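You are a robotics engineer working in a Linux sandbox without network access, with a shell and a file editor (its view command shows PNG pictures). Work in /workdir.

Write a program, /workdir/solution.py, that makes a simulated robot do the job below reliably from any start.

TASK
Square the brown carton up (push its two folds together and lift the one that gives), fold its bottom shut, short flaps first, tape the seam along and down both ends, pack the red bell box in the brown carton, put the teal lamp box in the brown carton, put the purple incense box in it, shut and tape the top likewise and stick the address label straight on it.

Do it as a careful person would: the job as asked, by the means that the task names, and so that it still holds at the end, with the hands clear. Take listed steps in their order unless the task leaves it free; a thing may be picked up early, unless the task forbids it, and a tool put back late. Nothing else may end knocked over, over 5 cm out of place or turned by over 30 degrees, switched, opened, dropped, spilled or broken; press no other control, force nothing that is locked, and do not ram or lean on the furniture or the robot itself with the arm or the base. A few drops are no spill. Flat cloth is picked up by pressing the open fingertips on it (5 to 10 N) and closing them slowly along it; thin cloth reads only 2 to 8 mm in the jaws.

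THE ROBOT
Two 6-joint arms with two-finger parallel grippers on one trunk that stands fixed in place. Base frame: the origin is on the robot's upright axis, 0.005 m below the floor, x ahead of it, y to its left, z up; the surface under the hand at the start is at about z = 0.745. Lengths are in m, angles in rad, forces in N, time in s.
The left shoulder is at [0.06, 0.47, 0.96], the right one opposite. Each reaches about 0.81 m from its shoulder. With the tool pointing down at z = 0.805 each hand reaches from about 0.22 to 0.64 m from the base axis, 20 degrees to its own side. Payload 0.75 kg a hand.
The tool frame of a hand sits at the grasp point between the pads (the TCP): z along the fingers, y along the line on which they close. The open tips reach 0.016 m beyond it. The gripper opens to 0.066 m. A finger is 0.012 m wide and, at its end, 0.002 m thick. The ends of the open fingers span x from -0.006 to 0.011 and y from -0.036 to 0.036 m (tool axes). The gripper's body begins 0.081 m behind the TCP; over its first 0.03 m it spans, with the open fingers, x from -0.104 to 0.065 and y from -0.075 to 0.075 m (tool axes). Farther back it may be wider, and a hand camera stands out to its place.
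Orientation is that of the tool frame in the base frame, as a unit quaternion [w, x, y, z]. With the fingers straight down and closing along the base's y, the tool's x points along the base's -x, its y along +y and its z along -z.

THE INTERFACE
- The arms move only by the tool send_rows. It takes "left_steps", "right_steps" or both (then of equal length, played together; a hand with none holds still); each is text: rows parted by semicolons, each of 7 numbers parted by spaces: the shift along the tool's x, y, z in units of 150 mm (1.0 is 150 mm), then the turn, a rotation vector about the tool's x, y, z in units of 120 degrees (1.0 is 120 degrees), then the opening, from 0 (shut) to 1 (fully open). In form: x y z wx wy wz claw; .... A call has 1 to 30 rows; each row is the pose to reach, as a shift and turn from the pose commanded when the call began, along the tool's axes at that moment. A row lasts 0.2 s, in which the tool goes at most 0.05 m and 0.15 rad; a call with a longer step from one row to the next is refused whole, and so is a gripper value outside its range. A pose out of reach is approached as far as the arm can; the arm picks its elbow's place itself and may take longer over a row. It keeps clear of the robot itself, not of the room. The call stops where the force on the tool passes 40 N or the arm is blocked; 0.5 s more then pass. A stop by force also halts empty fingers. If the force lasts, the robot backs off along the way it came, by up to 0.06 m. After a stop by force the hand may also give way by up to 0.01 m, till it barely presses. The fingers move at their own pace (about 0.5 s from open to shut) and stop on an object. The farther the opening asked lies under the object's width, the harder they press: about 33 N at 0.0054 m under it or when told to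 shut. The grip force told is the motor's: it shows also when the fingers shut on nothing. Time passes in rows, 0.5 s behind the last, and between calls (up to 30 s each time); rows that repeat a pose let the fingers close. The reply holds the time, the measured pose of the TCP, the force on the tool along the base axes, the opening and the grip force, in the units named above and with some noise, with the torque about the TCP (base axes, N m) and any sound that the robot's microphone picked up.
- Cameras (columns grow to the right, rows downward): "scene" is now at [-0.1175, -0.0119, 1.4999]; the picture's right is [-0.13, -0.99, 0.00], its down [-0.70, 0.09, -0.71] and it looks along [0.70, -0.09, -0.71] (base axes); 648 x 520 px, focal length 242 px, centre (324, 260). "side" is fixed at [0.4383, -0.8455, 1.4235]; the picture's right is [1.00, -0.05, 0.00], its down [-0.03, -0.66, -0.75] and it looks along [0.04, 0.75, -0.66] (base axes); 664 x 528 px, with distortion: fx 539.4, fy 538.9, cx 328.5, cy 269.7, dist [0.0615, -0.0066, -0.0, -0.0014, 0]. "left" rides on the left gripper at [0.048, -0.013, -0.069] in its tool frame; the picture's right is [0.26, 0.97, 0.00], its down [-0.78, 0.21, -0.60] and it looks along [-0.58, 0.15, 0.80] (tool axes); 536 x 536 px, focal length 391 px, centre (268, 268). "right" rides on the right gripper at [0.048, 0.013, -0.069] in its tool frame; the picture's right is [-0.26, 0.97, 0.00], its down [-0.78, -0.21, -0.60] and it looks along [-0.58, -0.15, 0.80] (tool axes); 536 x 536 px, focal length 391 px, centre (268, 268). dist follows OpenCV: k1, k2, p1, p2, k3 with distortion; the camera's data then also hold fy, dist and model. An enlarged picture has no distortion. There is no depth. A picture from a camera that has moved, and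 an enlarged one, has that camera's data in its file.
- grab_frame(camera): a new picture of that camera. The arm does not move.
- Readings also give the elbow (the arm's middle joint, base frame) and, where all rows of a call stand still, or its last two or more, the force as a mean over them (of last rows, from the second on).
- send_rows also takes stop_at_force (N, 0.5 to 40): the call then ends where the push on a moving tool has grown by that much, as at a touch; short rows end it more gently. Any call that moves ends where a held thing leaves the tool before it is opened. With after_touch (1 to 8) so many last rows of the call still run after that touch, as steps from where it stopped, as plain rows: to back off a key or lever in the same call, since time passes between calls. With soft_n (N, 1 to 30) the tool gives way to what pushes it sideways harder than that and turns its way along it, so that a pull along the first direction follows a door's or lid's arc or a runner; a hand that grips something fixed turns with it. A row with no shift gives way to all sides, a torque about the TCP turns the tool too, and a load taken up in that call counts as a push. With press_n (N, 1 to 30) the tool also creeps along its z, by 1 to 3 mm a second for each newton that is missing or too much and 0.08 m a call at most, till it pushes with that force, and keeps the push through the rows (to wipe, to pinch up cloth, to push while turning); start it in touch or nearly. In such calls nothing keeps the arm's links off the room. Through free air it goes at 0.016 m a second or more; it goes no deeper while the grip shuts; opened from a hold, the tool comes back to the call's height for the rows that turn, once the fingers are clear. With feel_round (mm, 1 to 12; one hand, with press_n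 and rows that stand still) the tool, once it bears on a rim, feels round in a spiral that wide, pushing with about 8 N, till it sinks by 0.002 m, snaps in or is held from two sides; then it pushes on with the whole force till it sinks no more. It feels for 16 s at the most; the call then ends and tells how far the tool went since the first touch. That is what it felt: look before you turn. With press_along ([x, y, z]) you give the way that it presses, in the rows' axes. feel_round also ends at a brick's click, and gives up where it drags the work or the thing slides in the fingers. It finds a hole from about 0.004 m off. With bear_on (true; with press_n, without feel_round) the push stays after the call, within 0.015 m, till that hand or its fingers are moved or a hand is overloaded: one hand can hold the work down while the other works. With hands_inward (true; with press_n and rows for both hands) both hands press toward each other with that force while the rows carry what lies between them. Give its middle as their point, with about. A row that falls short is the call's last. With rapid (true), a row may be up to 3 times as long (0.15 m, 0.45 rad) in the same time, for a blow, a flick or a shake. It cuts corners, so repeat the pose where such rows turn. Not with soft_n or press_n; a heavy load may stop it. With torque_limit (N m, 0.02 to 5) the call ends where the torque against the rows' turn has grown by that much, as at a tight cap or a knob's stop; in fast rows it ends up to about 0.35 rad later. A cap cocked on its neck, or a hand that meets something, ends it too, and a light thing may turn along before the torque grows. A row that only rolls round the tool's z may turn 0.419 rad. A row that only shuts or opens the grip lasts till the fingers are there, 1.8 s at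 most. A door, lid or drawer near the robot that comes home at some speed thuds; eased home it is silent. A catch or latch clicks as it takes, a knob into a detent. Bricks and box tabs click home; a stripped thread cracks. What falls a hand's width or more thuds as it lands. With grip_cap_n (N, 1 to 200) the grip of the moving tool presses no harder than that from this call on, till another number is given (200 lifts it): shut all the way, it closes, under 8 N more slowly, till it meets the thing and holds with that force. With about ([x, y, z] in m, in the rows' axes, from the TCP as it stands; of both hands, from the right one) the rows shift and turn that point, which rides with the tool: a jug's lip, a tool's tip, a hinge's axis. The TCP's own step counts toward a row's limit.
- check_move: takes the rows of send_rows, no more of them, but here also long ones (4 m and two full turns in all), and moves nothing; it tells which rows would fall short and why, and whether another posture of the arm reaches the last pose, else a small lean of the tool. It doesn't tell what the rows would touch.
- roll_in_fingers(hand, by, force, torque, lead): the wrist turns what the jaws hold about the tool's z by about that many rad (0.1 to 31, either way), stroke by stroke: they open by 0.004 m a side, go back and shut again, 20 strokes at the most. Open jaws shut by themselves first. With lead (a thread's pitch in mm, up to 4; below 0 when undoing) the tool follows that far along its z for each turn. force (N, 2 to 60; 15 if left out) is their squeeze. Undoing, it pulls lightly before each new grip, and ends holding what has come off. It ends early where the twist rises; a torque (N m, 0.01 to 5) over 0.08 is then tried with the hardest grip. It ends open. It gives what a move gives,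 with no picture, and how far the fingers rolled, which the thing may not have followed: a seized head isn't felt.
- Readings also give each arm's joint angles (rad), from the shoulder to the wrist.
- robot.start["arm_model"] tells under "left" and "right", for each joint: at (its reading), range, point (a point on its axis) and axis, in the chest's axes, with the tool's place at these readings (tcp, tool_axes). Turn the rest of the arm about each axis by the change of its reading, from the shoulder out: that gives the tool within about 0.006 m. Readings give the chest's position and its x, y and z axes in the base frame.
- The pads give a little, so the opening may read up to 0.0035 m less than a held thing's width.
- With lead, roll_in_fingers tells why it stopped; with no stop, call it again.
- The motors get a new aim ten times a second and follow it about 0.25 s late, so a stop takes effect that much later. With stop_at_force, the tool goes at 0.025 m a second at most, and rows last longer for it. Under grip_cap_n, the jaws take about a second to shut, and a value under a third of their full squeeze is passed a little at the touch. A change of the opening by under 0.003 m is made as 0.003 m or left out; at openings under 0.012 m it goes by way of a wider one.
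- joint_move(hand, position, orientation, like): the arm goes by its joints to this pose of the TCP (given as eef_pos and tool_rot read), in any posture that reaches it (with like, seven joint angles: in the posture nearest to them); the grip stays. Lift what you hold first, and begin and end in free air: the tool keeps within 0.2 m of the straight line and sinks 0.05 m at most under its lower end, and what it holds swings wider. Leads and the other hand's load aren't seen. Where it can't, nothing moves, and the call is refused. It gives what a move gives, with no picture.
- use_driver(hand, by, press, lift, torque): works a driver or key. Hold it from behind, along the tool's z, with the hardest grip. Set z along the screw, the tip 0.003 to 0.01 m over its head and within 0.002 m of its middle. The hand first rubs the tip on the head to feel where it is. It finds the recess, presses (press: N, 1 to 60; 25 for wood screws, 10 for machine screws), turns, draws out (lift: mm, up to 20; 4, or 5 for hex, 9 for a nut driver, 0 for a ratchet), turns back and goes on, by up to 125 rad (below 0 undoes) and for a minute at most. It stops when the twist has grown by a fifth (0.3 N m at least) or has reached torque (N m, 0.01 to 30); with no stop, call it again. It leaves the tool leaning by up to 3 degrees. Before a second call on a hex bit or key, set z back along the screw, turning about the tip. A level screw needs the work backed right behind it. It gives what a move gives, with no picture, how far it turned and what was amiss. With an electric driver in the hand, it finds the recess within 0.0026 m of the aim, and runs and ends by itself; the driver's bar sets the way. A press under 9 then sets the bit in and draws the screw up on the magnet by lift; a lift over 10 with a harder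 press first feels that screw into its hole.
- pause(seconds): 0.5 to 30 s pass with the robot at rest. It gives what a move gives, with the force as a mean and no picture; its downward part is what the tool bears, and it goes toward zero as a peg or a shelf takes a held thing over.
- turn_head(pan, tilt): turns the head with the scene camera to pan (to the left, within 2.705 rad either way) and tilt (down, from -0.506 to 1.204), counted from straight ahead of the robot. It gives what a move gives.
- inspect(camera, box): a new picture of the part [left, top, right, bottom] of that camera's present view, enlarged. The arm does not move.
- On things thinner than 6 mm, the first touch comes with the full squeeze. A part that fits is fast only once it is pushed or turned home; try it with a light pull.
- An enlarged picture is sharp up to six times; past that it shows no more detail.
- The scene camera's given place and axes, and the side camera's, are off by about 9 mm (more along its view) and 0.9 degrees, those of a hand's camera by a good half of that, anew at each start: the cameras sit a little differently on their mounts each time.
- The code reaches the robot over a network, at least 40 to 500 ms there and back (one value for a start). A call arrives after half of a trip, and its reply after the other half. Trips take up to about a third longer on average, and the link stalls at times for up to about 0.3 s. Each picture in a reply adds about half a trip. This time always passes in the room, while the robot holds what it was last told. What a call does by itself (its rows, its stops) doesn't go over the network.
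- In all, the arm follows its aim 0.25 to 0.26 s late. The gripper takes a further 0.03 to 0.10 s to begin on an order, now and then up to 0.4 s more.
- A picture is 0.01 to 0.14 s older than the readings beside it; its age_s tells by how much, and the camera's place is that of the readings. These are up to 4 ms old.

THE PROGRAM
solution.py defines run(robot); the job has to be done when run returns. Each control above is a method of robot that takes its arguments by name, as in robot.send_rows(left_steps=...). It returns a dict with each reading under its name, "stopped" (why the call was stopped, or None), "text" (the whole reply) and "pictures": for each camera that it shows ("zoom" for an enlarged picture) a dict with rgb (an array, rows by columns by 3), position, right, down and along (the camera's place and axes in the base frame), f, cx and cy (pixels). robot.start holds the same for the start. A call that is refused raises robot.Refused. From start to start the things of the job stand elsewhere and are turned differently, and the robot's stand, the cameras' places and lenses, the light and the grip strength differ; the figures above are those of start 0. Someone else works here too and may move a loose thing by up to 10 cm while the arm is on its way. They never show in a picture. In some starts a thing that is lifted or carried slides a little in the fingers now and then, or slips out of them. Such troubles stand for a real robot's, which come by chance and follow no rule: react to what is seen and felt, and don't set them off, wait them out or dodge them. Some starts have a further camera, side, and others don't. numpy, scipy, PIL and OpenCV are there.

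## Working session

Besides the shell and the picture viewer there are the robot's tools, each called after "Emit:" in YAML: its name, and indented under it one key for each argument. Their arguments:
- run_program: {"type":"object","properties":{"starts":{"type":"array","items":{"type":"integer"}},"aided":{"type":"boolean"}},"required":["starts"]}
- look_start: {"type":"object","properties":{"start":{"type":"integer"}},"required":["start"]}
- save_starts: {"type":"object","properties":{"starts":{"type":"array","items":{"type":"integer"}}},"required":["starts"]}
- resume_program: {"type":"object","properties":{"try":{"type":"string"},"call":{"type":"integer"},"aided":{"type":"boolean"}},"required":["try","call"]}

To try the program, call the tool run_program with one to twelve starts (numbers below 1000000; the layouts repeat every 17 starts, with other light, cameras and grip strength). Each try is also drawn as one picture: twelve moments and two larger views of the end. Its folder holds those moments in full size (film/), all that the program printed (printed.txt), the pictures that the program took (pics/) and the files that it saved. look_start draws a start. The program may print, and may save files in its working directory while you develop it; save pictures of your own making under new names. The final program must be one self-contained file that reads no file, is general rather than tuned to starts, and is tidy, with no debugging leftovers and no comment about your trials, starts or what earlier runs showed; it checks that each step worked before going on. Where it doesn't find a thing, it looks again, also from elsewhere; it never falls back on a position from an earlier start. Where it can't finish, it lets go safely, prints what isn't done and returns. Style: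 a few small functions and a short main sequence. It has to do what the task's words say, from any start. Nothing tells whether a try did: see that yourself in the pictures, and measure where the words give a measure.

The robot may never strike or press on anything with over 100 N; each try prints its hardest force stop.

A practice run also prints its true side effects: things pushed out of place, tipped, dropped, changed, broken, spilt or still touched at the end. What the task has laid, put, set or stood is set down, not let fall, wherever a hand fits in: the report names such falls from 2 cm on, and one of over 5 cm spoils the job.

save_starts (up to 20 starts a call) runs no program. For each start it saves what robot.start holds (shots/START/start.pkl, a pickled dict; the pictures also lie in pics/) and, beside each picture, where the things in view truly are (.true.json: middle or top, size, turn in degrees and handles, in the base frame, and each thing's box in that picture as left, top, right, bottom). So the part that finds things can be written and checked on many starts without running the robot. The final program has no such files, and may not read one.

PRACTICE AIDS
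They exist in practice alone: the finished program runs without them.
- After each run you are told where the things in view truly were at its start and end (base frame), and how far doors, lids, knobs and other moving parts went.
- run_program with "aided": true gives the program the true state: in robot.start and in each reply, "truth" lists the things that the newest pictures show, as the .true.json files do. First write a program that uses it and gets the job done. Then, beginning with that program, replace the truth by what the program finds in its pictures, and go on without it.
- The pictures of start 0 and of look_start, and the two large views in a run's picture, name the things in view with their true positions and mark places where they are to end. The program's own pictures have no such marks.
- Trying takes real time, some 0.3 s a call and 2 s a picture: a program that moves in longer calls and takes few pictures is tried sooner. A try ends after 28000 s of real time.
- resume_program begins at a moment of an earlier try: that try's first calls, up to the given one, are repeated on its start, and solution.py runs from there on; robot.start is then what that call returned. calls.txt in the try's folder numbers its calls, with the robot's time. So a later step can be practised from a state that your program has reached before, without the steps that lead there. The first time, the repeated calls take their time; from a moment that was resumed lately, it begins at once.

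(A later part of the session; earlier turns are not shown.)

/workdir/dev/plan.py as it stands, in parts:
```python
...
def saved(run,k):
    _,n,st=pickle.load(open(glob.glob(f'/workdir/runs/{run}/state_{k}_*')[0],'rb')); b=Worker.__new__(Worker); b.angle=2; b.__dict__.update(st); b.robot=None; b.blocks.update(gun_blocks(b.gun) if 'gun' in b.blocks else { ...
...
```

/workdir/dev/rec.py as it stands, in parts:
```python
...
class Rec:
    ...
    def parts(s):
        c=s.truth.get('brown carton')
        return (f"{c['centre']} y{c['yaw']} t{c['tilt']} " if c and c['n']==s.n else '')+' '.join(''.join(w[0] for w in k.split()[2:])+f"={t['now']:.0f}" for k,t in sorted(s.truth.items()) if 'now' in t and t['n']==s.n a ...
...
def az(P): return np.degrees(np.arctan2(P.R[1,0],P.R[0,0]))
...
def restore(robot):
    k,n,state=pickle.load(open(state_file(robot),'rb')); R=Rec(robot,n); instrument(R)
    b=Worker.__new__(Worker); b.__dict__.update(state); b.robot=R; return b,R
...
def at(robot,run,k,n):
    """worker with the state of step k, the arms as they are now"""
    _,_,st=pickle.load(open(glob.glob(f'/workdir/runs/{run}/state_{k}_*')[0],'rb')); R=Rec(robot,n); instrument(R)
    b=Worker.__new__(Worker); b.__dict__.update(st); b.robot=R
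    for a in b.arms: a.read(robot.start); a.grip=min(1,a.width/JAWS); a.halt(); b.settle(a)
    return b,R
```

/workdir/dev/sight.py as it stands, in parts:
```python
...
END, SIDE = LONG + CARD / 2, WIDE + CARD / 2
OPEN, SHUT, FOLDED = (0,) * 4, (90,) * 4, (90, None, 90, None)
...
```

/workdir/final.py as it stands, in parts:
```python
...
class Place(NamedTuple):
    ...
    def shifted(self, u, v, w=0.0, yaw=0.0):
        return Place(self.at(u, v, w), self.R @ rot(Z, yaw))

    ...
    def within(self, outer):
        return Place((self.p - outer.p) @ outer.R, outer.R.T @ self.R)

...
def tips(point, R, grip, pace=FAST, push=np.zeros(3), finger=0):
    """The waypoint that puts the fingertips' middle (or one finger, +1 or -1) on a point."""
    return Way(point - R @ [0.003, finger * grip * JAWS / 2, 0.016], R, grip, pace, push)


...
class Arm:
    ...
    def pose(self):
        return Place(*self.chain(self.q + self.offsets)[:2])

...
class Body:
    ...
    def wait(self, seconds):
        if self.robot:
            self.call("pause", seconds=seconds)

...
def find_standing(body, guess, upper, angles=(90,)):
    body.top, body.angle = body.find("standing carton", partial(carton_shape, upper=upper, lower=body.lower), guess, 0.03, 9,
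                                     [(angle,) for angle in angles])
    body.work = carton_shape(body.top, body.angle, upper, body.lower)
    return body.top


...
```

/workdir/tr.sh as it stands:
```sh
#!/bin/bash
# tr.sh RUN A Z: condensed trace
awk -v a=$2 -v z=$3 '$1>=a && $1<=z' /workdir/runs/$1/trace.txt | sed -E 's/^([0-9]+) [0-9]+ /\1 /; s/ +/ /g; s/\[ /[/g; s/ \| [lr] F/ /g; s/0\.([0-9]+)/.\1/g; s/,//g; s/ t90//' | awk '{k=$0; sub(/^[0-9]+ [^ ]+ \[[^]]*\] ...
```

```bash
cd /workdir && sed -n 1,262p dev/stages.py
```

```text
from sight import *

# ---------------------------------------------------------------- the table

def find_item(body, item, guess, reach=0.11, yaw=45):
    """An item's place and height."""
    heights = [(height,) for height in dict.fromkeys(item.size[::-1]) if height < 0.1]
    return body.find(item.name, partial(item_shape, item), guess, reach, yaw, heights, item.hue)


def find_gun(body, guess):
    return body.find("tape gun", gun_shape, guess, 0.11, 30)


def find_lying(body, guess, angles):
    body.mat, angle = body.find("lying carton", partial(lying_shape, lower=body.lower), guess, 0.1, 12, [(angle,) for angle in angles])
    body.angle = max(angle, 2)
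    body.work = lying_shape(body.mat, body.angle, body.lower)
    return body.mat, body.angle


def find_standing(body, guess, upper, angles=(90,)):
    body.top, body.angle = body.find("standing carton", partial(carton_shape, upper=upper, lower=body.lower), guess, 0.03, 9,
                                     [(angle,) for angle in angles])
    body.work = carton_shape(body.top, body.angle, upper, body.lower)
    return body.top


def approach(find, found, hover):
    """Bring the hands over a thing, and again if it has been moved meanwhile. Gives the thing and what hover chose."""
    for _ in range(4):
        chosen = hover(*found)
        before, found = found[0], find(found[0])
        if norm(found[0].p - before.p) < 0.008 and norm(found[0].u - before.u) < 0.07:
            return found, chosen
    raise Failed("a thing does not stay where it is")


def survey(body):
    """Find the things on the table, and calibrate the arms and cameras on the flat carton."""
    body.blocks["table"] = BASE.block((0.2, -1, 0), (1.2, 1, 0.86))
    for arm in body.arms:
        body.park(arm)
    lamp, _ = find_item(body, ITEMS[1], Place(np.array([0.5, 0.05, 0.745 + BOARD]), rot(Z, -90)), 0.25)
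    board, = body.find("order board", board_shape, lamp.shifted(-0.05, -0.044, -BOARD), 0.05, 12, free=(0, 1, 2, 5))
    mat, = body.find("flat carton", flat_shape, board.shifted(0.275, -0.035), 0.11, 30)
    body.blocks["beyond"] = board.block((0.1, 0.36, 0), (0.7, 0.6, 0.35))
    body.mat, body.angle, body.lower = calibrate(body, mat), 2, OPEN
    find_order(body, Place(np.r_[board.p[:2], body.mat.p[2]], board.R))
    body.gun, = find_gun(body, body.board.shifted(body.mat.within(board).p[0] + 0.43, -0.11, BOARD + 0.028, 90))
    body.blocks.update(table=body.board.block((-0.5, -0.2, -0.5), (1, 0.6, -0.011)), **gun_blocks(body.gun))
    body.work = flat_shape(body.mat)


def find_order(body, guess):
    """Find the order board with the label feeder and the items on it."""
    body.forget("feeder", *ITEMS)
    body.board, = body.find("order board", board_shape, guess, 0.05, 6)
    body.blocks.update(board=board_shape(body.board)[0], feeder=body.board.block((-0.06, -0.155, 0), (0.06, -0.011, 0.087)))
    for item in ITEMS:
        body.blocks[item], = item_shape(item, *find_item(body, item, body.board.shifted(0, 0.08, BOARD)))


def gun_blocks(gun):
    return {"gun": gun.block((-0.06, -0.045, -0.04), (0.247, 0.025, 0.029)), "roll": gun.block((0.078, 0, -0.04), (0.184, 0.08, 0.029))}


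def has_room(body, top, angle=90):
    """Whether the carton would stand on the table between the two boards."""
    corners = np.array([top.at(u + v * np.cos(np.radians(angle)), v) for u in (-END, END) for v in (-SIDE, SIDE)])
    u, v, _ = ((corners - body.board.p) @ body.board.R).T
    return 0.108 < u.min() and u.max() < body.gun.within(body.board).p[0] - 0.112 and v.min() > -0.22 and corners[:, 0].min() > 0.2


def spots(body, height):
    """Places for the standing carton's opening, slantwise before the robot, where both hands reach round it best."""
    for u, v, heading in sorted(itertools.product((0.27, 0.295, 0.32), (-0.09, -0.065, -0.04, -0.01), (-68, -64, -72, -60, -76)),
                                key=lambda spot: spot[0] + abs(spot[1] + 0.06) + abs(spot[2] + 67) / 200):
        spot = Place(body.board.at(u, v, height), rot(Z, heading))
        if has_room(body, spot):
            yield spot


# ---------------------------------------------------------------- squaring and turning the carton

def slide_flat(body, goal):
    """Both hands press their fingertips on the flat carton and slide it to a goal."""
    def pressing(mat, height, force, pull=0):
        return [tips(mat.at(u, 0, top + height), R, 0.2, SLOW, pull * unit(goal.at(u, 0) - body.mat.at(u, 0, 0.003)) - force * Z)
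                for u, top, R in [(-0.07, 0.006, aimed(rot(Z, -65) @ X, 58)), (0.19, 0.011, aimed(-goal.u, 85))]]

    for _ in range(3):
        if norm(goal.p - body.mat.p) > 0.005 or norm(goal.u - body.mat.u) > 0.03:
            ways = [pressing(body.mat, 0.05, 0), pressing(body.mat, 0, 6), pressing(goal, 0, 6, 3), pressing(goal, 0.05, 0)]
            body.enter_both(ways)
            body.together(ways)
            find_lying(body, goal, [2, body.angle])
    body.check(norm(goal.at(0.29, 0) - body.mat.at(0.29, 0)) < 0.02, "the flat carton does not slide")


def at_folds(mat, stance, angle, force=0.0, gap=0.0):
    """The left hand stands on the table, a corner of its rear fingertip level with the low fold's crease. The right leads the other."""
    (_, travel, least_lean, last_tilt), fresh = stance, np.interp(angle, (12, 36), (1, 0))
    lean, tilt = max(least_lean, np.interp(angle, (5, 25, 45), (16, 38, 54))), last_tilt + fresh * (15 - last_tilt)
    back = max(0.001, 0.041 + (CARD - 0.0515 * np.cos(np.radians(angle))) / np.sin(np.radians(angle)))
    crease = mat.at(np.interp(angle, (8, 45), (0, travel)) + max(0, back - 0.04) - LONG, -0.02, CARD)
    corner = crease + 2 * LONG * mat.u + rot(mat.v, -angle) @ (2 * WIDE * mat.u - CARD * Z)
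    below = rot(mat.v, -max(angle, 100)) @ mat.u * np.interp(angle, (20, 80, 110), (0.004, 0.007, 0.02))
    stop = rot(mat.v, -lean) @ rot(mat.u, tilt) @ frame(-Z, -mat.u) @ rot(Z, 12 * fresh)
    brace = np.interp(force, (5, 30), (0, 30)) * mat.u - min(0.3 * force, 3) * Z
    return (tips(crease - (back + 0.45 * gap) * mat.u - 0.0015 * Z, stop, 1, 0.004, brace, finger=1),
            tips(corner - below + (0.0045 + gap) * mat.u, aimed(-mat.u, 90), 0.7, 0.004, -force * mat.u))


def push_open(body, stance, force):
    """Push the folds together and lead the one that gives up and over, since the card springs half way back."""
    def hover(mat, angle):
        for arm, *ways in list(zip(body.arms, *[at_folds(mat, stance, later, 0, 0.01) for later in np.linspace(angle, 55, 5)]))[::-1]:
            body.enter(arm, [ways[0].moved(0.04 * Z), *ways])

    def lead(*angles):
        """How much farther apart than they should the fingers are afterwards."""
        forces = np.interp(angles, (0, 2, 4, 8, 20, 36, 60), (5, 0.8 * force, force, force, 0.85 * force, 10, 3))
        body.together(at_folds(mat, stance, max(later, angle), push) for later, push in zip(angles, forces))
        passed.extend(angles)
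        return (body.right.lag - body.left.lag) @ mat.u

    slide_flat(body, stance[0])
    (mat, angle), _ = approach(lambda guess: find_lying(body, guess, [body.angle]), (body.mat, body.angle), hover)
    body.together([at_folds(mat, stance, angle, 0, 0.01)])
    mat, passed = mat.shifted(body.left.lag @ mat.u - 0.0045, 0), []
    for angles in [(0, 2, 4, 8), (14,), (20,), (28,), (36,)]:
        apart = lead(*angles)
        if apart > 0.013:
            body.together([at_folds(mat, stance, max(angle, 2), 2) for angle in passed[::-1]] + [at_folds(mat, stance, 5, 0, 0.01)])
        if abs(apart) > 0.013:
            break
    else:
        lead(*range(45, 130, 7))
        body.wait(12)
        body.go(body.right, *[body.right.goal.moved(u * mat.u + 0.04 * Z, SLOW) for u in (0.08, 0.16)])


def flat_places(body):
    """Places near by where the flat carton can rise: off the tape roll and out from under the robot's platform."""
    for mat in (body.mat, Place(body.mat.p, body.board.R)):
        free = min(mat.shifted(LONG + 2 * WIDE, v).within(body.gun).p[1] - gap for v, gap in [(-0.137, 0.1), (0, 0.127), (0.137, 0.1)])
        for shift in dict.fromkeys(np.minimum([0, 0.01, 0.02, 0.03, 0.045, 0.07, 0.1, -0.02, -0.04, -0.06], free)):
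            yield mat.shifted(shift, max(0, *[0.19 - mat.at(shift + u, -0.137)[0] for u in (-0.1, 0.33)]))


def square(body):
    for force in (15, 19, 15, 19, 23, 23):
        with suppress(Failed):
            body.best(partial(push_open, force=force), itertools.product(flat_places(body), (0.1, 0.08, 0.06), (16, 23), (0, 15, -15)))
        body.together([[arm.goal.moved(0.08 * Z - 0.004 * arm.side * body.mat.u, STEADY) for arm in body.arms]])
        body.park(body.left)
        body.park(body.right)
        find_lying(body, body.mat.shifted(0.07, 0), (80, 2, 15, 25, 40, 55, 65, 72, 88))
        if body.angle > 55:
            return
    raise Failed("the carton does not open")


def stand_up(body, plan):
    """Pinch the lying carton's upper wall over its flap, and stand the carton on its far end."""
    (goal, offset, sidle), arm, lying = plan, body.right, mouth(body.mat, body.angle)

    def on_wall(top, grip, sidle=min(sidle, 0), pitch=0):
        return tips(top.at(offset, WIDE * np.sin(np.radians(body.angle)) + CARD / 2, -0.009),
                    rot(top.u, -pitch) @ rot(top.v, -sidle) @ frame(-top.R[:, 2], -top.v), grip, SLOW)

    ahead, near, stood = on_wall(lying, 1, sidle, 8), on_wall(lying, 1, min(sidle, 14), 8), on_wall(goal, 0)
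    lifted, over = on_wall(lying, 0).moved(0.04 * Z, SLOW), stood.moved(0.03 * Z, STEADY)
    middle = Way(*[part[0] for part in between(lifted, over, 2)[:2]], 0).moved(0.07 * Z, STEADY)
    ways = [ahead.moved(-0.12 * ahead.R[:, 2]), near.moved(-0.03 * near.R[:, 2], STEADY), on_wall(lying, 1), lifted,
            middle, over, stood, Way(stood.p - 0.115 * stood.R[:, 2] - 0.015 * goal.v, rot(goal.u, 15) @ stood.R, 1, STEADY)]
    body.enter(arm, ways)
    body.go(arm, *ways)
    body.work = carton_shape(goal, body.angle, OPEN, body.lower)
    body.park(arm)
    find_standing(body, goal, OPEN, body.angle + np.array([0, -6, 6, 12]))


def stand_at(body, goal):
    find_lying(body, body.mat, body.angle + np.array([0, -6, 6]))
    body.best(stand_up, itertools.product([goal], (0, 0.05, -0.05), (14, 28, -15, 38, -30)))


def shear(body, spot, peak=150):
    """Pull the long flaps past each other and back, so that the standing carton rests square at a spot."""
    def on_flaps(top, angle, grip, height=0.0):
        far = WIDE * rot(Z, angle) @ X + [-0.07, CARD / 2, 0]
        return [tips(top.at(*arm.side * far[:2], FLAP - 0.016 + height), aimed(arm.side * top.u, 46 - 4 * arm.side), grip, SLOW) for arm in body.arms]

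    def skewed(angles):
        return [on_flaps(spot.shifted(-WIDE * np.cos(np.radians(angle)), 0), angle, 0) for angle in angles]

    there = [on_flaps(body.top, body.angle, 0.5, 0.045), on_flaps(body.top, body.angle, 0.5), *skewed(np.linspace(90, peak, 7))]
    body.enter_both(there)
    body.together(there)
    body.wait(10)
    body.together([*skewed(np.linspace(peak, 90, 7)), on_flaps(spot, 90, 0.4, 0.05)])
    find_standing(body, spot, OPEN, (90, 84, 96))


def set_square(body):
    """Stand the opened carton bottom up where both hands can work on it, with square corners."""
    def stand_by(body, spot):
        goals = [spot.shifted(shift, 0) for shift in (-0.02, -0.01, 0, 0.01, 0.02, 0.03)]
        stand_at(body, next((goal for goal in goals if has_room(body, goal, body.angle)), goals[-1]))

    def work_at(double, spot):
        stand_by(double, spot)
        shear(double, spot)
        seal(double)

    spot = body.choose(work_at, spots(body, 2 * HALF + FLAP))
    body.insist(body.right, stand_by, spot)
    for attempt in range(3):
        shear(body, spot, np.clip(135 + 1.5 * (90 - body.angle) + 10 * attempt, 0, 155) if body.angle < 88 else 88)
        if abs(body.angle - 89.5) < 2.5:
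            return
    raise Failed("the carton does not stay square")


def tip_over(body, mat):
    """Clamp the carton between its ends and lay it on its far side, so that its open end faces the robot."""
    top = body.top

    def clamp(pivot, angle, gap, force):
        return (tips(pivot.at(-END - 0.002 - gap, 0), aimed(pivot.u, 10), 0, SLOW, force * pivot.u),
                tips(pivot.at(END + 0.002 + gap, 0), rot(pivot.u, -angle) @ aimed(-pivot.u, 10), 1, SLOW, -force * pivot.u))

    first, last = top.shifted(0, -0.05, -HALF), mat.shifted(0, 0, SIDE + 0.051)
    change = last.within(first)
    ways = [clamp(first.shifted(0, 0, 0.08), 0, 0.03, 0), clamp(first, 0, 0.015, 0), clamp(first, 0, 0, 0), clamp(first, 0, 0, 12)]
    for share in np.linspace(0, 1, 7):
        pivot = first.nudged(share * np.r_[change.p, rotvec(change.R)]).shifted(0, 0, 0.015 + 0.057 * np.sin(np.pi * share))
        ways.append(clamp(pivot, 90 * share, 0, 12))
    ways += [clamp(last, 90, 0, 12), clamp(last, 90, 0.02, 0), clamp(last.shifted(0, 0, 0.1), 90, 0.03, 0)]
    body.enter_both(ways)
    body.together(ways)
    body.mat, body.angle, body.lower, body.work = mat, 90, SHUT, lying_shape(mat, 90, SHUT)
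    body.park(body.left)


def turn_upright(body):
    """Turn the carton over and stand it to the right of the spot where it will be shut."""
    def work_at(double, spot):
        double.top, double.lower, double.spot = spot.shifted(ASIDE, 0), SHUT, spot
        double.park(double.right)
        for step in (pack, seal, stick_label):
            step(double)

    def turn_by(body, mat):
        tip_over(body, mat)
        body.insist(body.right, stand_at, body.spot.shifted(ASIDE, 0))

    find_order(body, body.board)
    body.spot = body.choose(work_at, (spot for spot in spots(body, 2 * HALF + CARD / 2) if has_room(body, spot.shifted(ASIDE, 0))))
    body.best(turn_by, [body.board.shifted(u, v, 0, yaw) for v, u, yaw in itertools.product((0, -0.04, 0.04), (0.32, 0.28), (10, 0, 20))])
```

```bash
cd /workdir && cat /tmp/w/q.py; python3 /tmp/w/q.py 103_start57 9 470 482 left; ./tr.sh 103_start57 470 482 200; cat /tmp/w/hs.py; python3 /tmp/w/hs.py runs/103_*
```

```text
import sys; sys.path.insert(0,'/workdir/dev')
from plan import *
RUN,k,a,z=sys.argv[1],*map(int,sys.argv[2:5]); b=saved(RUN,k); arm=getattr(b,sys.argv[5] if len(sys.argv)>5 else 'right')
n0=min(int(f.split('_')[-2]) for f in glob.glob(f'/workdir/runs/{RUN}/state_*')); n0=0 if n0<10 else n0
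for i,(name,kw,r) in enumerate(Tape(RUN).all,n0):
    if a<=i<=z and 'left_eef_pos' in r:
        b.left.read(r); b.right.read(r); p,R,axes,el,wr=arm.chain(arm.q); J=np.cross(axes,p-np.array([arm.shoulder,arm.shoulder,el,wr,wr,wr])); tau=J@arm.force+axes@r[arm.name+'_ft_torque']
        c,rr=arm.balls(arm.q[None]+arm.offsets,False); g=min((clearance(c,rr,[bl])[0],str(n)[:9]) for n,bl in b.blocks.items())
        print(i,name[:4],'q',arm.q.round(2),'tau',tau.round(1),f'reach {arm.reach(*arm.pose):.3f} F {norm(arm.force):.0f} {g[1]} {g[0]*1000:.0f}')
471 send q [-0.96  0.48  2.09  0.66 -0.77 -1.07] tau [ 0.9  3.5 -0.6 -0.3  1.4  0.1] reach 0.354 F 13 feeder 34
472 send q [-1.01  0.51  1.61  1.54 -0.09 -1.37] tau [ 0.1 -3.1  0.6 -0.  -0.4 -0.1] reach 0.461 F 12 feeder 104
473 join q [-1.01  0.51  1.61  1.54 -0.09 -1.37] tau [ 0.1 -3.8 -0.2 -0.  -0.4  0. ] reach 0.462 F 12 feeder 104
474 send q [-1.02  0.66  1.68  0.52 -0.32 -0.35] tau [ -2.5 -11.3  -6.5  -0.3  -3.1  -0.2] reach 0.446 F 19 feeder 53
475 send q [-1.02  0.67  1.69  0.47 -0.35 -0.31] tau [ -2.3 -12.8  -7.3  -0.4  -3.5  -0.3] reach 0.445 F 22 feeder 52
476 send q [-1.01  0.52  1.61  1.42 -0.09 -1.25] tau [ 0.3  2.8  1.2  0.  -0.  -0. ] reach 0.461 F 5 feeder 103
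478 send q [-0.9   0.54  1.56  1.73 -0.3  -1.44] tau [-1.1 -1.7  1.8  0.1 -0.7 -0.1] reach 0.471 F 13 feeder 93
479 join q [-0.89  0.55  1.55  1.76 -0.31 -1.46] tau [-1.7 -1.   2.3  0.2 -1.  -0. ] reach 0.472 F 13 feeder 93
480 send q [-0.88  0.7   1.62  1.07 -0.41 -0.74] tau [-0.1 -9.2 -6.  -0.8 -1.7  0. ] reach 0.459 F 15 feeder 24
481 send q [-0.88  0.71  1.63  0.99 -0.44 -0.67] tau [  0.2 -10.6  -7.5  -1.1  -2.2  -0. ] reach 0.458 F 17 feeder 23
471 hold_shut:322 [6 -9 -8] w66 [-13 0 3] w26 [.487 -.093 .795] y-65.0 bbf=90 btf=40 ftf=44 lbf=90 ltf=88 lw=88 rtf=91
472 hold_shut:322 [-5 10 5] w66 [-9 0 3] w26 [.487 -.093 .795] y-65.0 bbf=90 btf=40 fbf=90 ftf=44 lbf=90 ltf=88 lw=88 rtf=91
474 hold_shut:323 [-5 0 19] w65 [-10 1 3] w26 [.506 -.094 .795] y-71.0 bbf=90 btf=64 fbf=90 ftf=83 lbf=90 ltf=90 lw=88 rtf=91
475 hold_shut:323 [-4 0 22] w65 [-9 1 3] w26 [.506 -.094 .795] y-71.0 bbf=90 btf=68 fbf=90 ftf=84 lbf=90 ltf=90 lw=88 rtf=91
476 hold_shut:326 [2 -2 -5] w66 [-9 -1 2] w26 [.51 -.093 .795] y-73.0 bbf=90 btf=40 fbf=90 ftf=47 lbf=90 ltf=88 lw=88 rtf=91
480 hold_shut:323 [1 -2 14] w66 [-10 0 2] w26 [.51 -.093 .795] y-73.0 bbf=90 btf=90 fbf=90 ftf=90 lbf=90 ltf=90 lw=88 rtf=91
import sys; sys.path.insert(0,'/workdir/dev')
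from plan import *
for RUN in sys.argv[1:]:
  RUN=RUN.split('/')[-1]; T=Tape(RUN).all; b=saved(RUN,3); a=b.left; out=[]; last=-9
  for l in open(f'/workdir/runs/{RUN}/trace.txt'):
    w=l.split()
    if w[2].startswith('hold_shut') and w[2].endswith(':323'):
        i=int(w[0]); r=T[i][2]; a.read(r); t={x['name']:x for x in r['truth']}; c=t['brown carton']; top=i>330
        P=b.gauge@Place(np.array(c['centre']),rot(Z,c['yaw'])).shifted(0,-SIDE if top else SIDE,HALF); h=a.pose.shifted(.003,0,.016).within(P)
        fl=[t.get(f'brown carton {n} flap',{}).get('now',0) for n in(('back top','front top') if top else ('front bottom','back bottom'))]
        if i-last>1: out.append(f'| yaw{np.degrees(np.arctan2(h.R[1,2],h.R[0,2])):.0f}')
        out.append(f"v{h.p[1]*1000:.0f},z{h.p[2]*1000:.0f},{fl[0]:.0f}/{fl[1]:.0f}"); last=i
  print(RUN[-2:],*out)
51 | yaw-2 v1,z8,90/90 v1,z8,90/90 | yaw-5 v0,z8,90/90 v-1,z8,90/90
52 | yaw-0 v-0,z7,90/90 v-1,z7,90/90 | yaw-0 v-1,z7,89/90 v1,z6,90/90
53 | yaw-0 v-1,z7,90/90 v-0,z7,90/90 | yaw-0 v-2,z7,90/90 v-0,z7,90/90
54 | yaw1 v0,z7,90/90 v0,z6,90/90 | yaw0 v-1,z7,90/90 v0,z7,90/90
55 | yaw0 v-0,z8,90/90 v-0,z7,90/90 | yaw-0 v-1,z8,90/90 v-1,z8,90/90
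56 | yaw-5 v2,z8,89/90 v2,z7,90/90 | yaw-6 v1,z8,90/90 v2,z7,90/90
57 | yaw0 v-1,z5,90/90 v-2,z6,90/90 | yaw4 v-33,z15,64/83 v-33,z14,68/84 | yaw-1 v-1,z6,90/90 v1,z6,90/90
58 | yaw-1 v1,z6,90/90 v0,z6,90/90 | yaw-0 v-2,z6,90/90 v-1,z6,90/90
59 | yaw-0 v2,z6,90/90 v1,z6,90/90 | yaw0 v-1,z6,90/90 v-1,z6,90/90
60 | yaw1 v-2,z8,90/90 v-2,z8,90/90 | yaw1 v-1,z8,90/90 v-1,z8,90/90
61 | yaw1 v-2,z6,90/90 v-2,z6,90/90 | yaw0 v-3,z6,90/90 v-1,z5,90/90
62 | yaw0 v0,z9,90/90 v0,z9,90/90 | yaw8 v1,z9,90/90 v-0,z9,90/90
```

```bash
cd /workdir && cat dev/stub.py; ls runs/103_start57/state_10*; cat > solution.py <<'EOF'
import sys; sys.path.insert(0,'/workdir/dev')
from rec import *
def run(robot):
    b,R=restore(robot); top,spot=b.top,b.spot
    print('off',top.shifted(-END,0).within(spot.shifted(-END,0)).p, az(top.within(spot)))
    g=b.left.goal
    w=tips(spot.at(-0.065,0,0.006),spot.R@top.R.T@g.R,1,0.002,g.push)
    b.go(b.left,w); b.wait(0.5)
    print('lag',b.left.lag@spot.R, R.parts())
    top=find_standing(b,spot,FOLDED)
    print('off',top.shifted(-END,0).within(spot.shifted(-END,0)).p, az(top.within(spot)), b.left.pose.shifted(.003,0,.016).within(top).p)
EOF
```

```text
import sys; sys.path.insert(0,'/workdir/dev')
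from rec import *
def run(robot): drive(robot)
runs/103_start57/state_10_483_t1540.1.pkl
```

Emit:
resume_program:
  try: "103_start57"
  call: 483
  aided: true

```text
start 57: the program ran to its end; ended at 1546 s after 4 calls; force stops 0; side effects: carton back top is still touched; carton front top is still touched; picture: runs/104_start57/film.png
truly, at the start (base frame, m): red bell box middle [0.556, 0.175, 0.792], turned -97.0 degrees; brown carton inside top [0.392, -0.101, 0.831], turned -94.0 degrees; teal lamp box middle [0.545, 0.075, 0.785], turned -97.0 degrees; purple incense box middle [0.635, 0.115, 0.773], turned -97.0 degrees; address label middle [0.411, 0.141, 0.83], turned -97.0 degrees; brown carton left bottom flap middle [0.349, -0.063, 0.752], turned to 0.0 degrees (shut 90.0, open 0.0); brown carton front bottom flap middle [0.343, -0.098, 0.745], turned to 0.0 degrees (shut 90.0, open 0.0); brown carton back bottom flap middle [0.331, -0.267, 0.754], turned to 0.0 degrees (shut 90.0, open 0.0); brown carton left wall middle [0.439, -0.069, 0.752], turned to 2.0 degrees (shut 90.0, open 0.0); brown carton back wall middle [0.425, -0.274, 0.754], turned to 178.0 degrees (shut 90.0, open 0.0); label feeder middle [0.437, 0.138, 0.792], turned -97.0 degrees; brown carton left top flap middle [0.528, -0.076, 0.752], turned to 0.0 degrees (shut 90.0, open 0.0); brown carton front top flap middle [0.53, -0.111, 0.745], turned to 0.0 degrees (shut 90.0, open 0.0)
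truly, at the end (base frame, m): brown carton middle [0.51, -0.093, 0.795], turned -73.0 degrees; red bell box middle [0.467, -0.049, 0.787], turned -71.0 degrees; brown carton inside top [0.427, -0.119, 0.751], turned -73.0 degrees; teal lamp box middle [0.485, -0.11, 0.776], turned -163.0 degrees; purple incense box middle [0.388, -0.103, 0.768], turned -73.0 degrees; address label middle [0.411, 0.141, 0.83], turned -97.0 degrees; brown carton left top flap middle [0.406, -0.045, 0.842], turned to 89.7 degrees (shut 90.0, open 0.0); brown carton back top flap middle [0.387, -0.136, 0.85], turned to 85.1 degrees (shut 90.0, open 0.0); brown carton left wall middle [0.392, -0.004, 0.795], turned to 88.4 degrees (shut 90.0, open 0.0); brown carton front top flap middle [0.469, -0.106, 0.847], turned to 89.2 degrees (shut 90.0, open 0.0); brown carton right top flap middle [0.45, -0.197, 0.841], turned to 91.2 degrees (shut 90.0, open 0.0); brown carton back wall middle [0.346, -0.149, 0.795], turned to 91.6 degrees (shut 90.0, open 0.0); brown carton right wall middle [0.464, -0.237, 0.795], turned to 88.4 degrees (shut 90.0, open 0.0); brown carton left bottom flap middle [0.406, -0.045, 0.748], turned to 89.7 degrees (shut 90.0, open 0.0); brown carton back bottom flap middle [0.387, -0.136, 0.745], turned to 90.0 degrees (shut 90.0, open 0.0); brown carton front bottom flap middle [0.469, -0.106, 0.745], turned to 90.0 degrees (shut 90.0, open 0.0)
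truly, parts that move: brown carton left bottom flap turns from 90 (shut) to 0 (open) degrees: 0 at the start, 0 to 104.8 on the way, 89.7 at the end; brown carton front bottom flap turns from 90 (shut) to 0 (open) degrees: 0 at the start, -1.1 to 90.3 on the way, 90 at the end; brown carton back bottom flap turns from 90 (shut) to 0 (open) degrees: 0 at the start, -0.3 to 90.3 on the way, 90 at the end; brown carton left wall turns from 90 (shut) to 0 (open) degrees: 2 at the start, 2 to 135 on the way, 88.4 at the end; brown carton back wall turns from 90 (shut) to 0 (open) degrees: 178 at the start, 45 to 178 on the way, 91.6 at the end; brown carton left top flap turns from 90 (shut) to 0 (open) degrees: 0 at the start, -0.2 to 100.5 on the way, 89.7 at the end; brown carton front top flap turns from 90 (shut) to 0 (open) degrees: 0 at the start, -0.5 to 90.3 on the way, 89.2 at the end; brown carton back top flap turns from 90 (shut) to 0 (open) degrees: 0 at the start, -0.7 to 90.3 on the way, 85.1 at the end
off [0.0001 0.0403 0.    ] -9.703042176853765
lag [-0.0017 -0.0006  0.0019] bbf=90 btf=85 fbf=90 ftf=89 lbf=90 ltf=90 lw=88
off [0.0031 0.043  0.    ] -10.243928571916916 [-0.0629 -0.0337  0.0078]
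```

```bash
cd /workdir && cat > /tmp/w/off.py <<'EOF'
import sys; sys.path.insert(0,'/workdir/dev')
from plan import *
for RUN in sys.argv[1:]:
    RUN=RUN.split('/')[-1]; out=[]
    for k,ref in [(4,lambda b:saved(RUN,3).top),(7,lambda b:saved(RUN,3).top),(9,lambda b:b.spot),(10,lambda b:b.spot),(13,lambda b:b.spot)]:
        try: b=saved(RUN,k)
        except: continue
        d=b.top.shifted(-END,0).within(ref(b).shifted(-END,0)); out.append(f'{k}: {d.p[0]*1000:4.0f} {d.p[1]*1000:4.0f} {az(d):3.0f} |')
    print(RUN,*out)
EOF
python3 /tmp/w/off.py runs/103_*; grep -h "chose tape_left_end\|chose work_at" runs/103_*/log.txt | cut -c1-90; sed -n '/^class Worker/,$p' dev/sight.py
```

```text
103_start51 4:    1   -0  -0 | 7:    1   -1   0 | 9:   -1    9  -1 | 10:   -1    9  -1 | 13:   -0   11  -2 |
103_start52 4:   -1   -1   0 | 7:   -1   -1   1 | 9:    0    2  -1 | 10:   -0    5  -2 | 13:   -0    6  -2 |
103_start53 4:   -0    0  -1 | 7:   -2   -1   0 | 9:   -0    9  -1 | 10:   -1   11  -1 | 13:   -1   11  -1 |
103_start54 4:    0    3  -1 | 7:   -9    1  -1 | 9:   -1    5  -1 | 10:   -2    6  -1 | 13:   -3    7  -1 |
103_start55 4:   -0    3  -1 | 7:   -2    2  -0 | 9:    1   -1  -0 | 10:    1    1  -1 | 13:    0   -1   0 |
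103_start56 4:   -2    0  -1 | 7:   -6   -1  -1 | 9:    0   -0  -0 | 10:   -0    3  -1 | 13:   -2    3  -2 |
103_start57 4:   -1   -0  -0 | 7:   -2   -2   1 | 9:    1    1  -1 | 10:    0   40 -10 |
103_start58 4:   -1   -3  -0 | 7:   -0   -4  -0 | 9:    1    4  -1 | 10:    2    7  -2 | 13:    1    5  -3 |
103_start59 4:   -2    2  -1 | 7:   -1    1  -1 | 9:    1    0  -1 | 10:   -0    1  -1 | 13:    0    1  -2 |
103_start60 4:   -1    1  -1 | 7:   -3    2  -1 | 9:   -1    2  -1 | 10:   -2    3  -2 | 13:   -2    3  -2 |
103_start61 4:    1    4  -1 | 7:   -1    3   0 | 9:    1    8  -1 | 10:   -1   10  -2 | 13:   -1   10  -2 |
103_start62 4:    2    1  -0 | 7:   -1    1   1 | 9:    1    8  -1 | 10:    4    9  -1 | 13:    3    9  -1 |
   chose work_at (array([ 0.27, -0.07]), 14, 'az', -68) room 12 cpu 1
   chose tape_left_end [0, -0.07, 35, 38] room 13 cpu 0
   chose work_at (array([ 0.3 , -0.07]), 18, 'az', -64) room 6 cpu 82
   chose tape_left_end [12, -0.07, 43, 30] room 10 cpu 1
   chose work_at (array([ 0.32, -0.06]), 26, 'az', -68) room 12 cpu 5
   chose tape_left_end [0, -0.07, 35, 38] room 13 cpu 0
   chose work_at (array([ 0.32, -0.06]), 26, 'az', -68) room 10 cpu 54
   chose tape_left_end [0, -0.07, 35, 38] room 11 cpu 1
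   chose work_at (array([ 0.3 , -0.09]), 8, 'az', -72) room 11 cpu 12
   chose tape_left_end [-12, -0.07, 27, 38] room 9 cpu 1
   chose work_at (array([ 0.3 , -0.09]), 8, 'az', -72) room 10 cpu 49
   chose tape_left_end [-6, -0.07, 27, 38] room 2 cpu 0
   chose work_at (array([ 0.32, -0.06]), 26, 'az', -68) room 13 cpu 6
   chose tape_left_end [0, -0.07, 35, 38] room 13 cpu 0
   chose work_at (array([ 0.32, -0.06]), 26, 'az', -68) room 10 cpu 70
   chose tape_left_end [0, -0.07, 35, 38] room 9 cpu 1
   chose work_at (array([ 0.27, -0.09]), 19, 'az', -68) room 12 cpu 3
   chose tape_left_end [-12, -0.07, 35, 38] room 9 cpu 1
   chose work_at (array([ 0.32, -0.07]), 15, 'az', -72) room 10 cpu 55
   chose tape_left_end [0, -0.07, 35, 38] room 13 cpu 0
   chose work_at (array([ 0.27, -0.07]), 22, 'az', -64) room 13 cpu 2
   chose tape_left_end [-12, -0.07, 35, 38] room 10 cpu 1
   chose work_at (array([ 0.3 , -0.07]), 22, 'az', -64) room 10 cpu 73
   chose tape_left_end [12, -0.07, 43, 30] room 11 cpu 1
   chose work_at (array([ 0.3 , -0.07]), 25, 'az', -72) room 12 cpu 4
   chose tape_left_end [0, -0.085, 35, 30] room 15 cpu 0
   chose work_at (array([ 0.27, -0.06]), 33, 'az', -64) room 10 cpu 33
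   chose tape_left_end [-6, -0.07, 35, 38] room 0 cpu 0
   chose work_at (array([ 0.27, -0.09]), 9, 'az', -72) room 4 cpu 8
   chose tape_left_end [-12, -0.07, 27, 30] room 12 cpu 1
   chose work_at (array([ 0.3 , -0.09]), 13, 'az', -68) room 9 cpu 49
   chose tape_left_end [-6, -0.07, 27, 30] room 11 cpu 0
   chose work_at (array([ 0.27, -0.06]), 14, 'az', -72) room 13 cpu 2
   chose tape_left_end [-12, -0.07, 35, 30] room 11 cpu 1
   chose work_at (array([ 0.29, -0.09]), 10, 'az', -76) room 11 cpu 73
   chose tape_left_end [0, -0.085, 35, 30] room 10 cpu 1
   chose work_at (array([ 0.3 , -0.07]), 30, 'az', -72) room 4 cpu 9
   chose tape_left_end [-12, -0.07, 35, 38] room 4 cpu 1
   chose work_at (array([ 0.32, -0.07]), 34, 'az', -68) room 7 cpu 54
   chose tape_left_end [0, -0.07, 35, 38] room 13 cpu 0
   chose work_at (array([ 0.27, -0.06]), 21, 'az', -68) room 13 cpu 1
   chose tape_left_end [-6, -0.07, 35, 38] room 13 cpu 0
   chose work_at (array([ 0.29, -0.04]), 17, 'az', -72) room 10 cpu 68
   chose tape_left_end [0, -0.085, 35, 38] room 8 cpu 1
   chose work_at (array([ 0.27, -0.06]), 36, 'az', -68) room 7 cpu 16
   chose tape_left_end [0, -0.07, 35, 38] room 13 cpu 0
   chose work_at (array([ 0.27, -0.06]), 44, 'az', -60) room 7 cpu 44
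   chose tape_left_end [12, -0.07, 43, 30] room 10 cpu 1
class Worker(Body):
    """The body with its cameras, and what it knows of how they sit on their mounts."""

    def __init__(self, robot):
        super().__init__(robot)
        self.mounts = {camera: np.zeros(6) for camera in ("scene", "left", "right")}
        self.recover([])
        self.call("turn_head", pan=-0.2, tilt=0.9)
        self.wide = self.take("grab_frame", camera="scene")
        self.lenses = {arm.name: self.take("grab_frame", camera=arm.name).place.within(arm.told) for arm in self.arms}

    def take(self, control, **arguments):
        """A picture with its camera's place as told."""
        picture, = self.call(control, **arguments)["pictures"].values()
        axes = Rotation.from_matrix(np.column_stack([picture["right"], picture["down"], picture["along"]])).as_matrix()
        return View(Place(np.array(picture["position"]), axes), picture["f"],
                    np.array([picture["cx"], picture["cy"]]) - 0.5, picture["rgb"])

    def lens(self, arm, q):
        """Where a hand's camera truly is at these readings of the joints."""
        return Place(*arm.chain(q + arm.offsets)[:2]) @ self.lenses[arm.name].nudged(self.mounts[arm.name])

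    def corrected(self, view):
        return view._replace(place=self.wide.place.nudged(self.mounts["scene"]) @ view.place.within(self.wide.place))

    def zoom(self, blocks, margin):
        """An enlarged picture of some blocks from the head, short of the platform's edge."""
        corners = [middle + axes @ ((half + margin) * signs) for middle, axes, half in blocks
                   for signs in itertools.product((-1, 1), repeat=3)]
        pixels, size = self.wide.pixels(np.array(corners)), np.array(self.wide.rgb.shape[1::-1])
        half = size / 2 * np.clip((np.ptp(pixels, axis=0) / size).max(), 0.15, 1)
        middle = np.clip((pixels.min(axis=0) + pixels.max(axis=0)) / 2, half, size - half)
        view = self.take("inspect", camera="scene", box=np.r_[middle - half, middle + half].astype(int).tolist())
        return self.corrected(view).beyond(BASE.at(0.183 if self.mounts["scene"].any() else 0.197, 0, 0.833))

    def peek(self, arm, blocks, _):
        """A picture from a hand's camera, which goes over the blocks for it if that hand is free."""
        before, free = arm.target, arm.grip > 0 and not arm.push.any()
        for q in self.viewpoints(arm, blocks[0][0], int(free)):
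            self.swing(arm, q)
        view = self.take("grab_frame", camera=arm.name)._replace(place=self.lens(arm, arm.q))
        if free:
            self.swing(arm, before)
        return view

    def viewpoints(self, arm, target, count):
        """Joint angles, far apart from each other, at which a hand's camera looks at a point."""
        chance, hand, found = np.random.default_rng(1), BASE.within(self.lenses[arm.name]), []
        for _ in range(500):
            sight = rot(Z, chance.uniform(0, 360)) @ rot(X, chance.uniform(0, 45)) @ -Z
            p, R = Place(target - chance.uniform(0.33, 0.44) * sight, frame(sight, X)).turned(Z, chance.uniform(0, 360)) @ hand
            q = arm.posture([Way(p, R, 1)])[None]
            if arm.room(p[None], R[None], q) > 0.02 and self.gaps(arm, q) > 0.06 and abs(q[0, 4]) > 0.3:
                found.append(q[0])
        chosen, weights = [arm.target], np.array([3, 3, 3, 1, 2, 0.7])
        for _ in range(min(count, len(found))):
            chosen.append(max(found, key=lambda q: norm(weights * (chosen - q)).min()))
        return sorted(chosen[1:], key=lambda q: q[5])

    def fit(self, view, shape, guess, reach, yaw, forms=((),), free=range(6)):
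        """A shape's place and form near a guess, the share of its outline that the picture bears out, and the edges."""
        balls = [ball for arm in self.arms for centres, radii in [arm.balls(arm.q[None] + arm.offsets, loaded=False)]
                 for ball in zip(centres[0], radii)]
        hiders = [block for name, block in self.blocks.items() if name in ("platform", "feeder", *ITEMS)]
        hiders += [(centre, np.eye(3), np.full(3, 0.8 * radius)) for centre, radius in balls
                   if (centre - view.place.p) @ view.place.R[:, 2] > 1.5 * radius]
        fit = refine(view, shape, *search(view, shape, guess, reach, yaw, forms), hiders, free)
        if len(free) == 3 and fit[1] < 0.85:
            with suppress(Failed):
                unmoved = refine(view, shape, guess, forms[0], hiders, free)
                doubt = 0.1 if norm(fit[0][0].p - guess.p) > 0.025 else 0
                fit = unmoved if unmoved[1] > max(0.55, fit[1] - doubt) else fit
        return fit

    def sees(self, shape, guess, reach, yaw):
        """Whether a shape is plainly to be seen at a place."""
        return not self.robot or self.fit(self.zoom(shape(guess), reach), shape, guess, reach, yaw, free=(0, 1, 5))[1] > 0.7

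    def find(self, name, shape, guess, reach, yaw, forms=((),), hue=None, free=(0, 1, 5)):
        """A thing's place and form. Where it is not near the guess, look farther round, then from the hands."""
        if not self.robot:
            return guess, *forms[0]
        blocks, fits = [block for form in forms for block in shape(guess, *form)], {0: None}
        for more, look in enumerate([self.zoom, self.zoom, partial(self.peek, self.right), partial(self.peek, self.left)]):
            reach, yaw = (max(reach, 0.12), max(yaw, 30)) if more else (reach, yaw)
            with suppress(Failed):
                view = look(blocks, 0.7 * reach)
                found, share, _ = self.fit(view.only(hue) if hue else view, shape, guess, reach, yaw, forms, free)
                fits[share] = found
            if max(fits) > (0.52 if more else 0.62):
                return fits[max(fits)]
        raise Failed(f"the {name} is not to be seen")


# ---------------------------------------------------------------- calibration

def fit_flat(body, view, mat):
    """The share and edges of the flat carton in a picture whose camera may be off, most of all along its view."""
    fits = [body.fit(view, flat_shape, mat.shifted(0, 0, height), 0.06, 9) for height in np.linspace(-0.04, 0.04, 9)]
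    return max(fits, key=lambda fit: fit[1])[1:]


def sightings(body, arm, mat):
    """The flat carton's edges as a hand's camera sees them from several sides."""
    for q in body.viewpoints(arm, mat.at(WIDE, 0), 9):
        body.swing(arm, q)
        view = body.take("grab_frame", camera=arm.name)
        with suppress(Failed):
            share, edges = fit_flat(body, view, mat)
            if share > 0.45:
                yield arm, arm.q, view, edges
    body.park(arm)


def calibrate(body, mat):
    """Find the arms' offsets, the cameras' mounts and the carton's place that make all its pictures agree."""
    overview = body.zoom(flat_shape(mat), 0.02)
    seen = [*sightings(body, body.right, mat), *sightings(body, body.left, mat)]
    body.check(len(seen) >= 14, "the hands' cameras do not see the carton")
    spreads = np.array([[0.01, 0.01, 0.01, 0.05, 0.05, 0.05]] * 2 + [[0.005, 0.005, 0.001] * 2]
                       + [[0.005] * 3 + [0.006] * 3] * 2 + [[0.008] * 3 + [0.012] * 3, [1, 1, 1, 0, 0, 1]])

    def adopt(x):
        body.left.offsets, body.right.offsets, stands, *mounts, change = x.reshape(-1, 6) * spreads
        body.left.stand, body.right.stand = stands.reshape(2, 3)
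        body.mounts = dict(zip(("left", "right", "scene"), mounts))
        views = [view._replace(place=body.lens(arm, q)) for arm, q, view, _ in seen]
        return views + [body.corrected(overview)], flat_shape(mat.nudged(change))

    def misfits(x):
        views, blocks = adopt(x)
        return np.concatenate([found.misfit(view, blocks) for found, view in zip(edges, views)])

    x, edges = np.zeros(spreads.size), [found for *_, found in seen + [fit_flat(body, overview, mat)]]
    for slack, reach in [(20, None), (3, None), (0.5, 0.002), (0.5, 0.001), (0.5, None)]:
        x = least_squares(lambda x: np.r_[slack * np.arctan(misfits(x) / slack), 2 * x], x, ftol=1e-4).x
        views, blocks = adopt(x)
        edges = [Edges(view, blocks, [], reach) for view in views] if reach else edges
    body.check(np.median(np.abs(misfits(x))) < 0.6 and np.abs(x).max() < 5, "the cameras disagree about the carton")
    for arm in body.arms:
        arm.halt()
        body.settle(arm)
    return mat.nudged(x[-6:] * spreads[-1])
```

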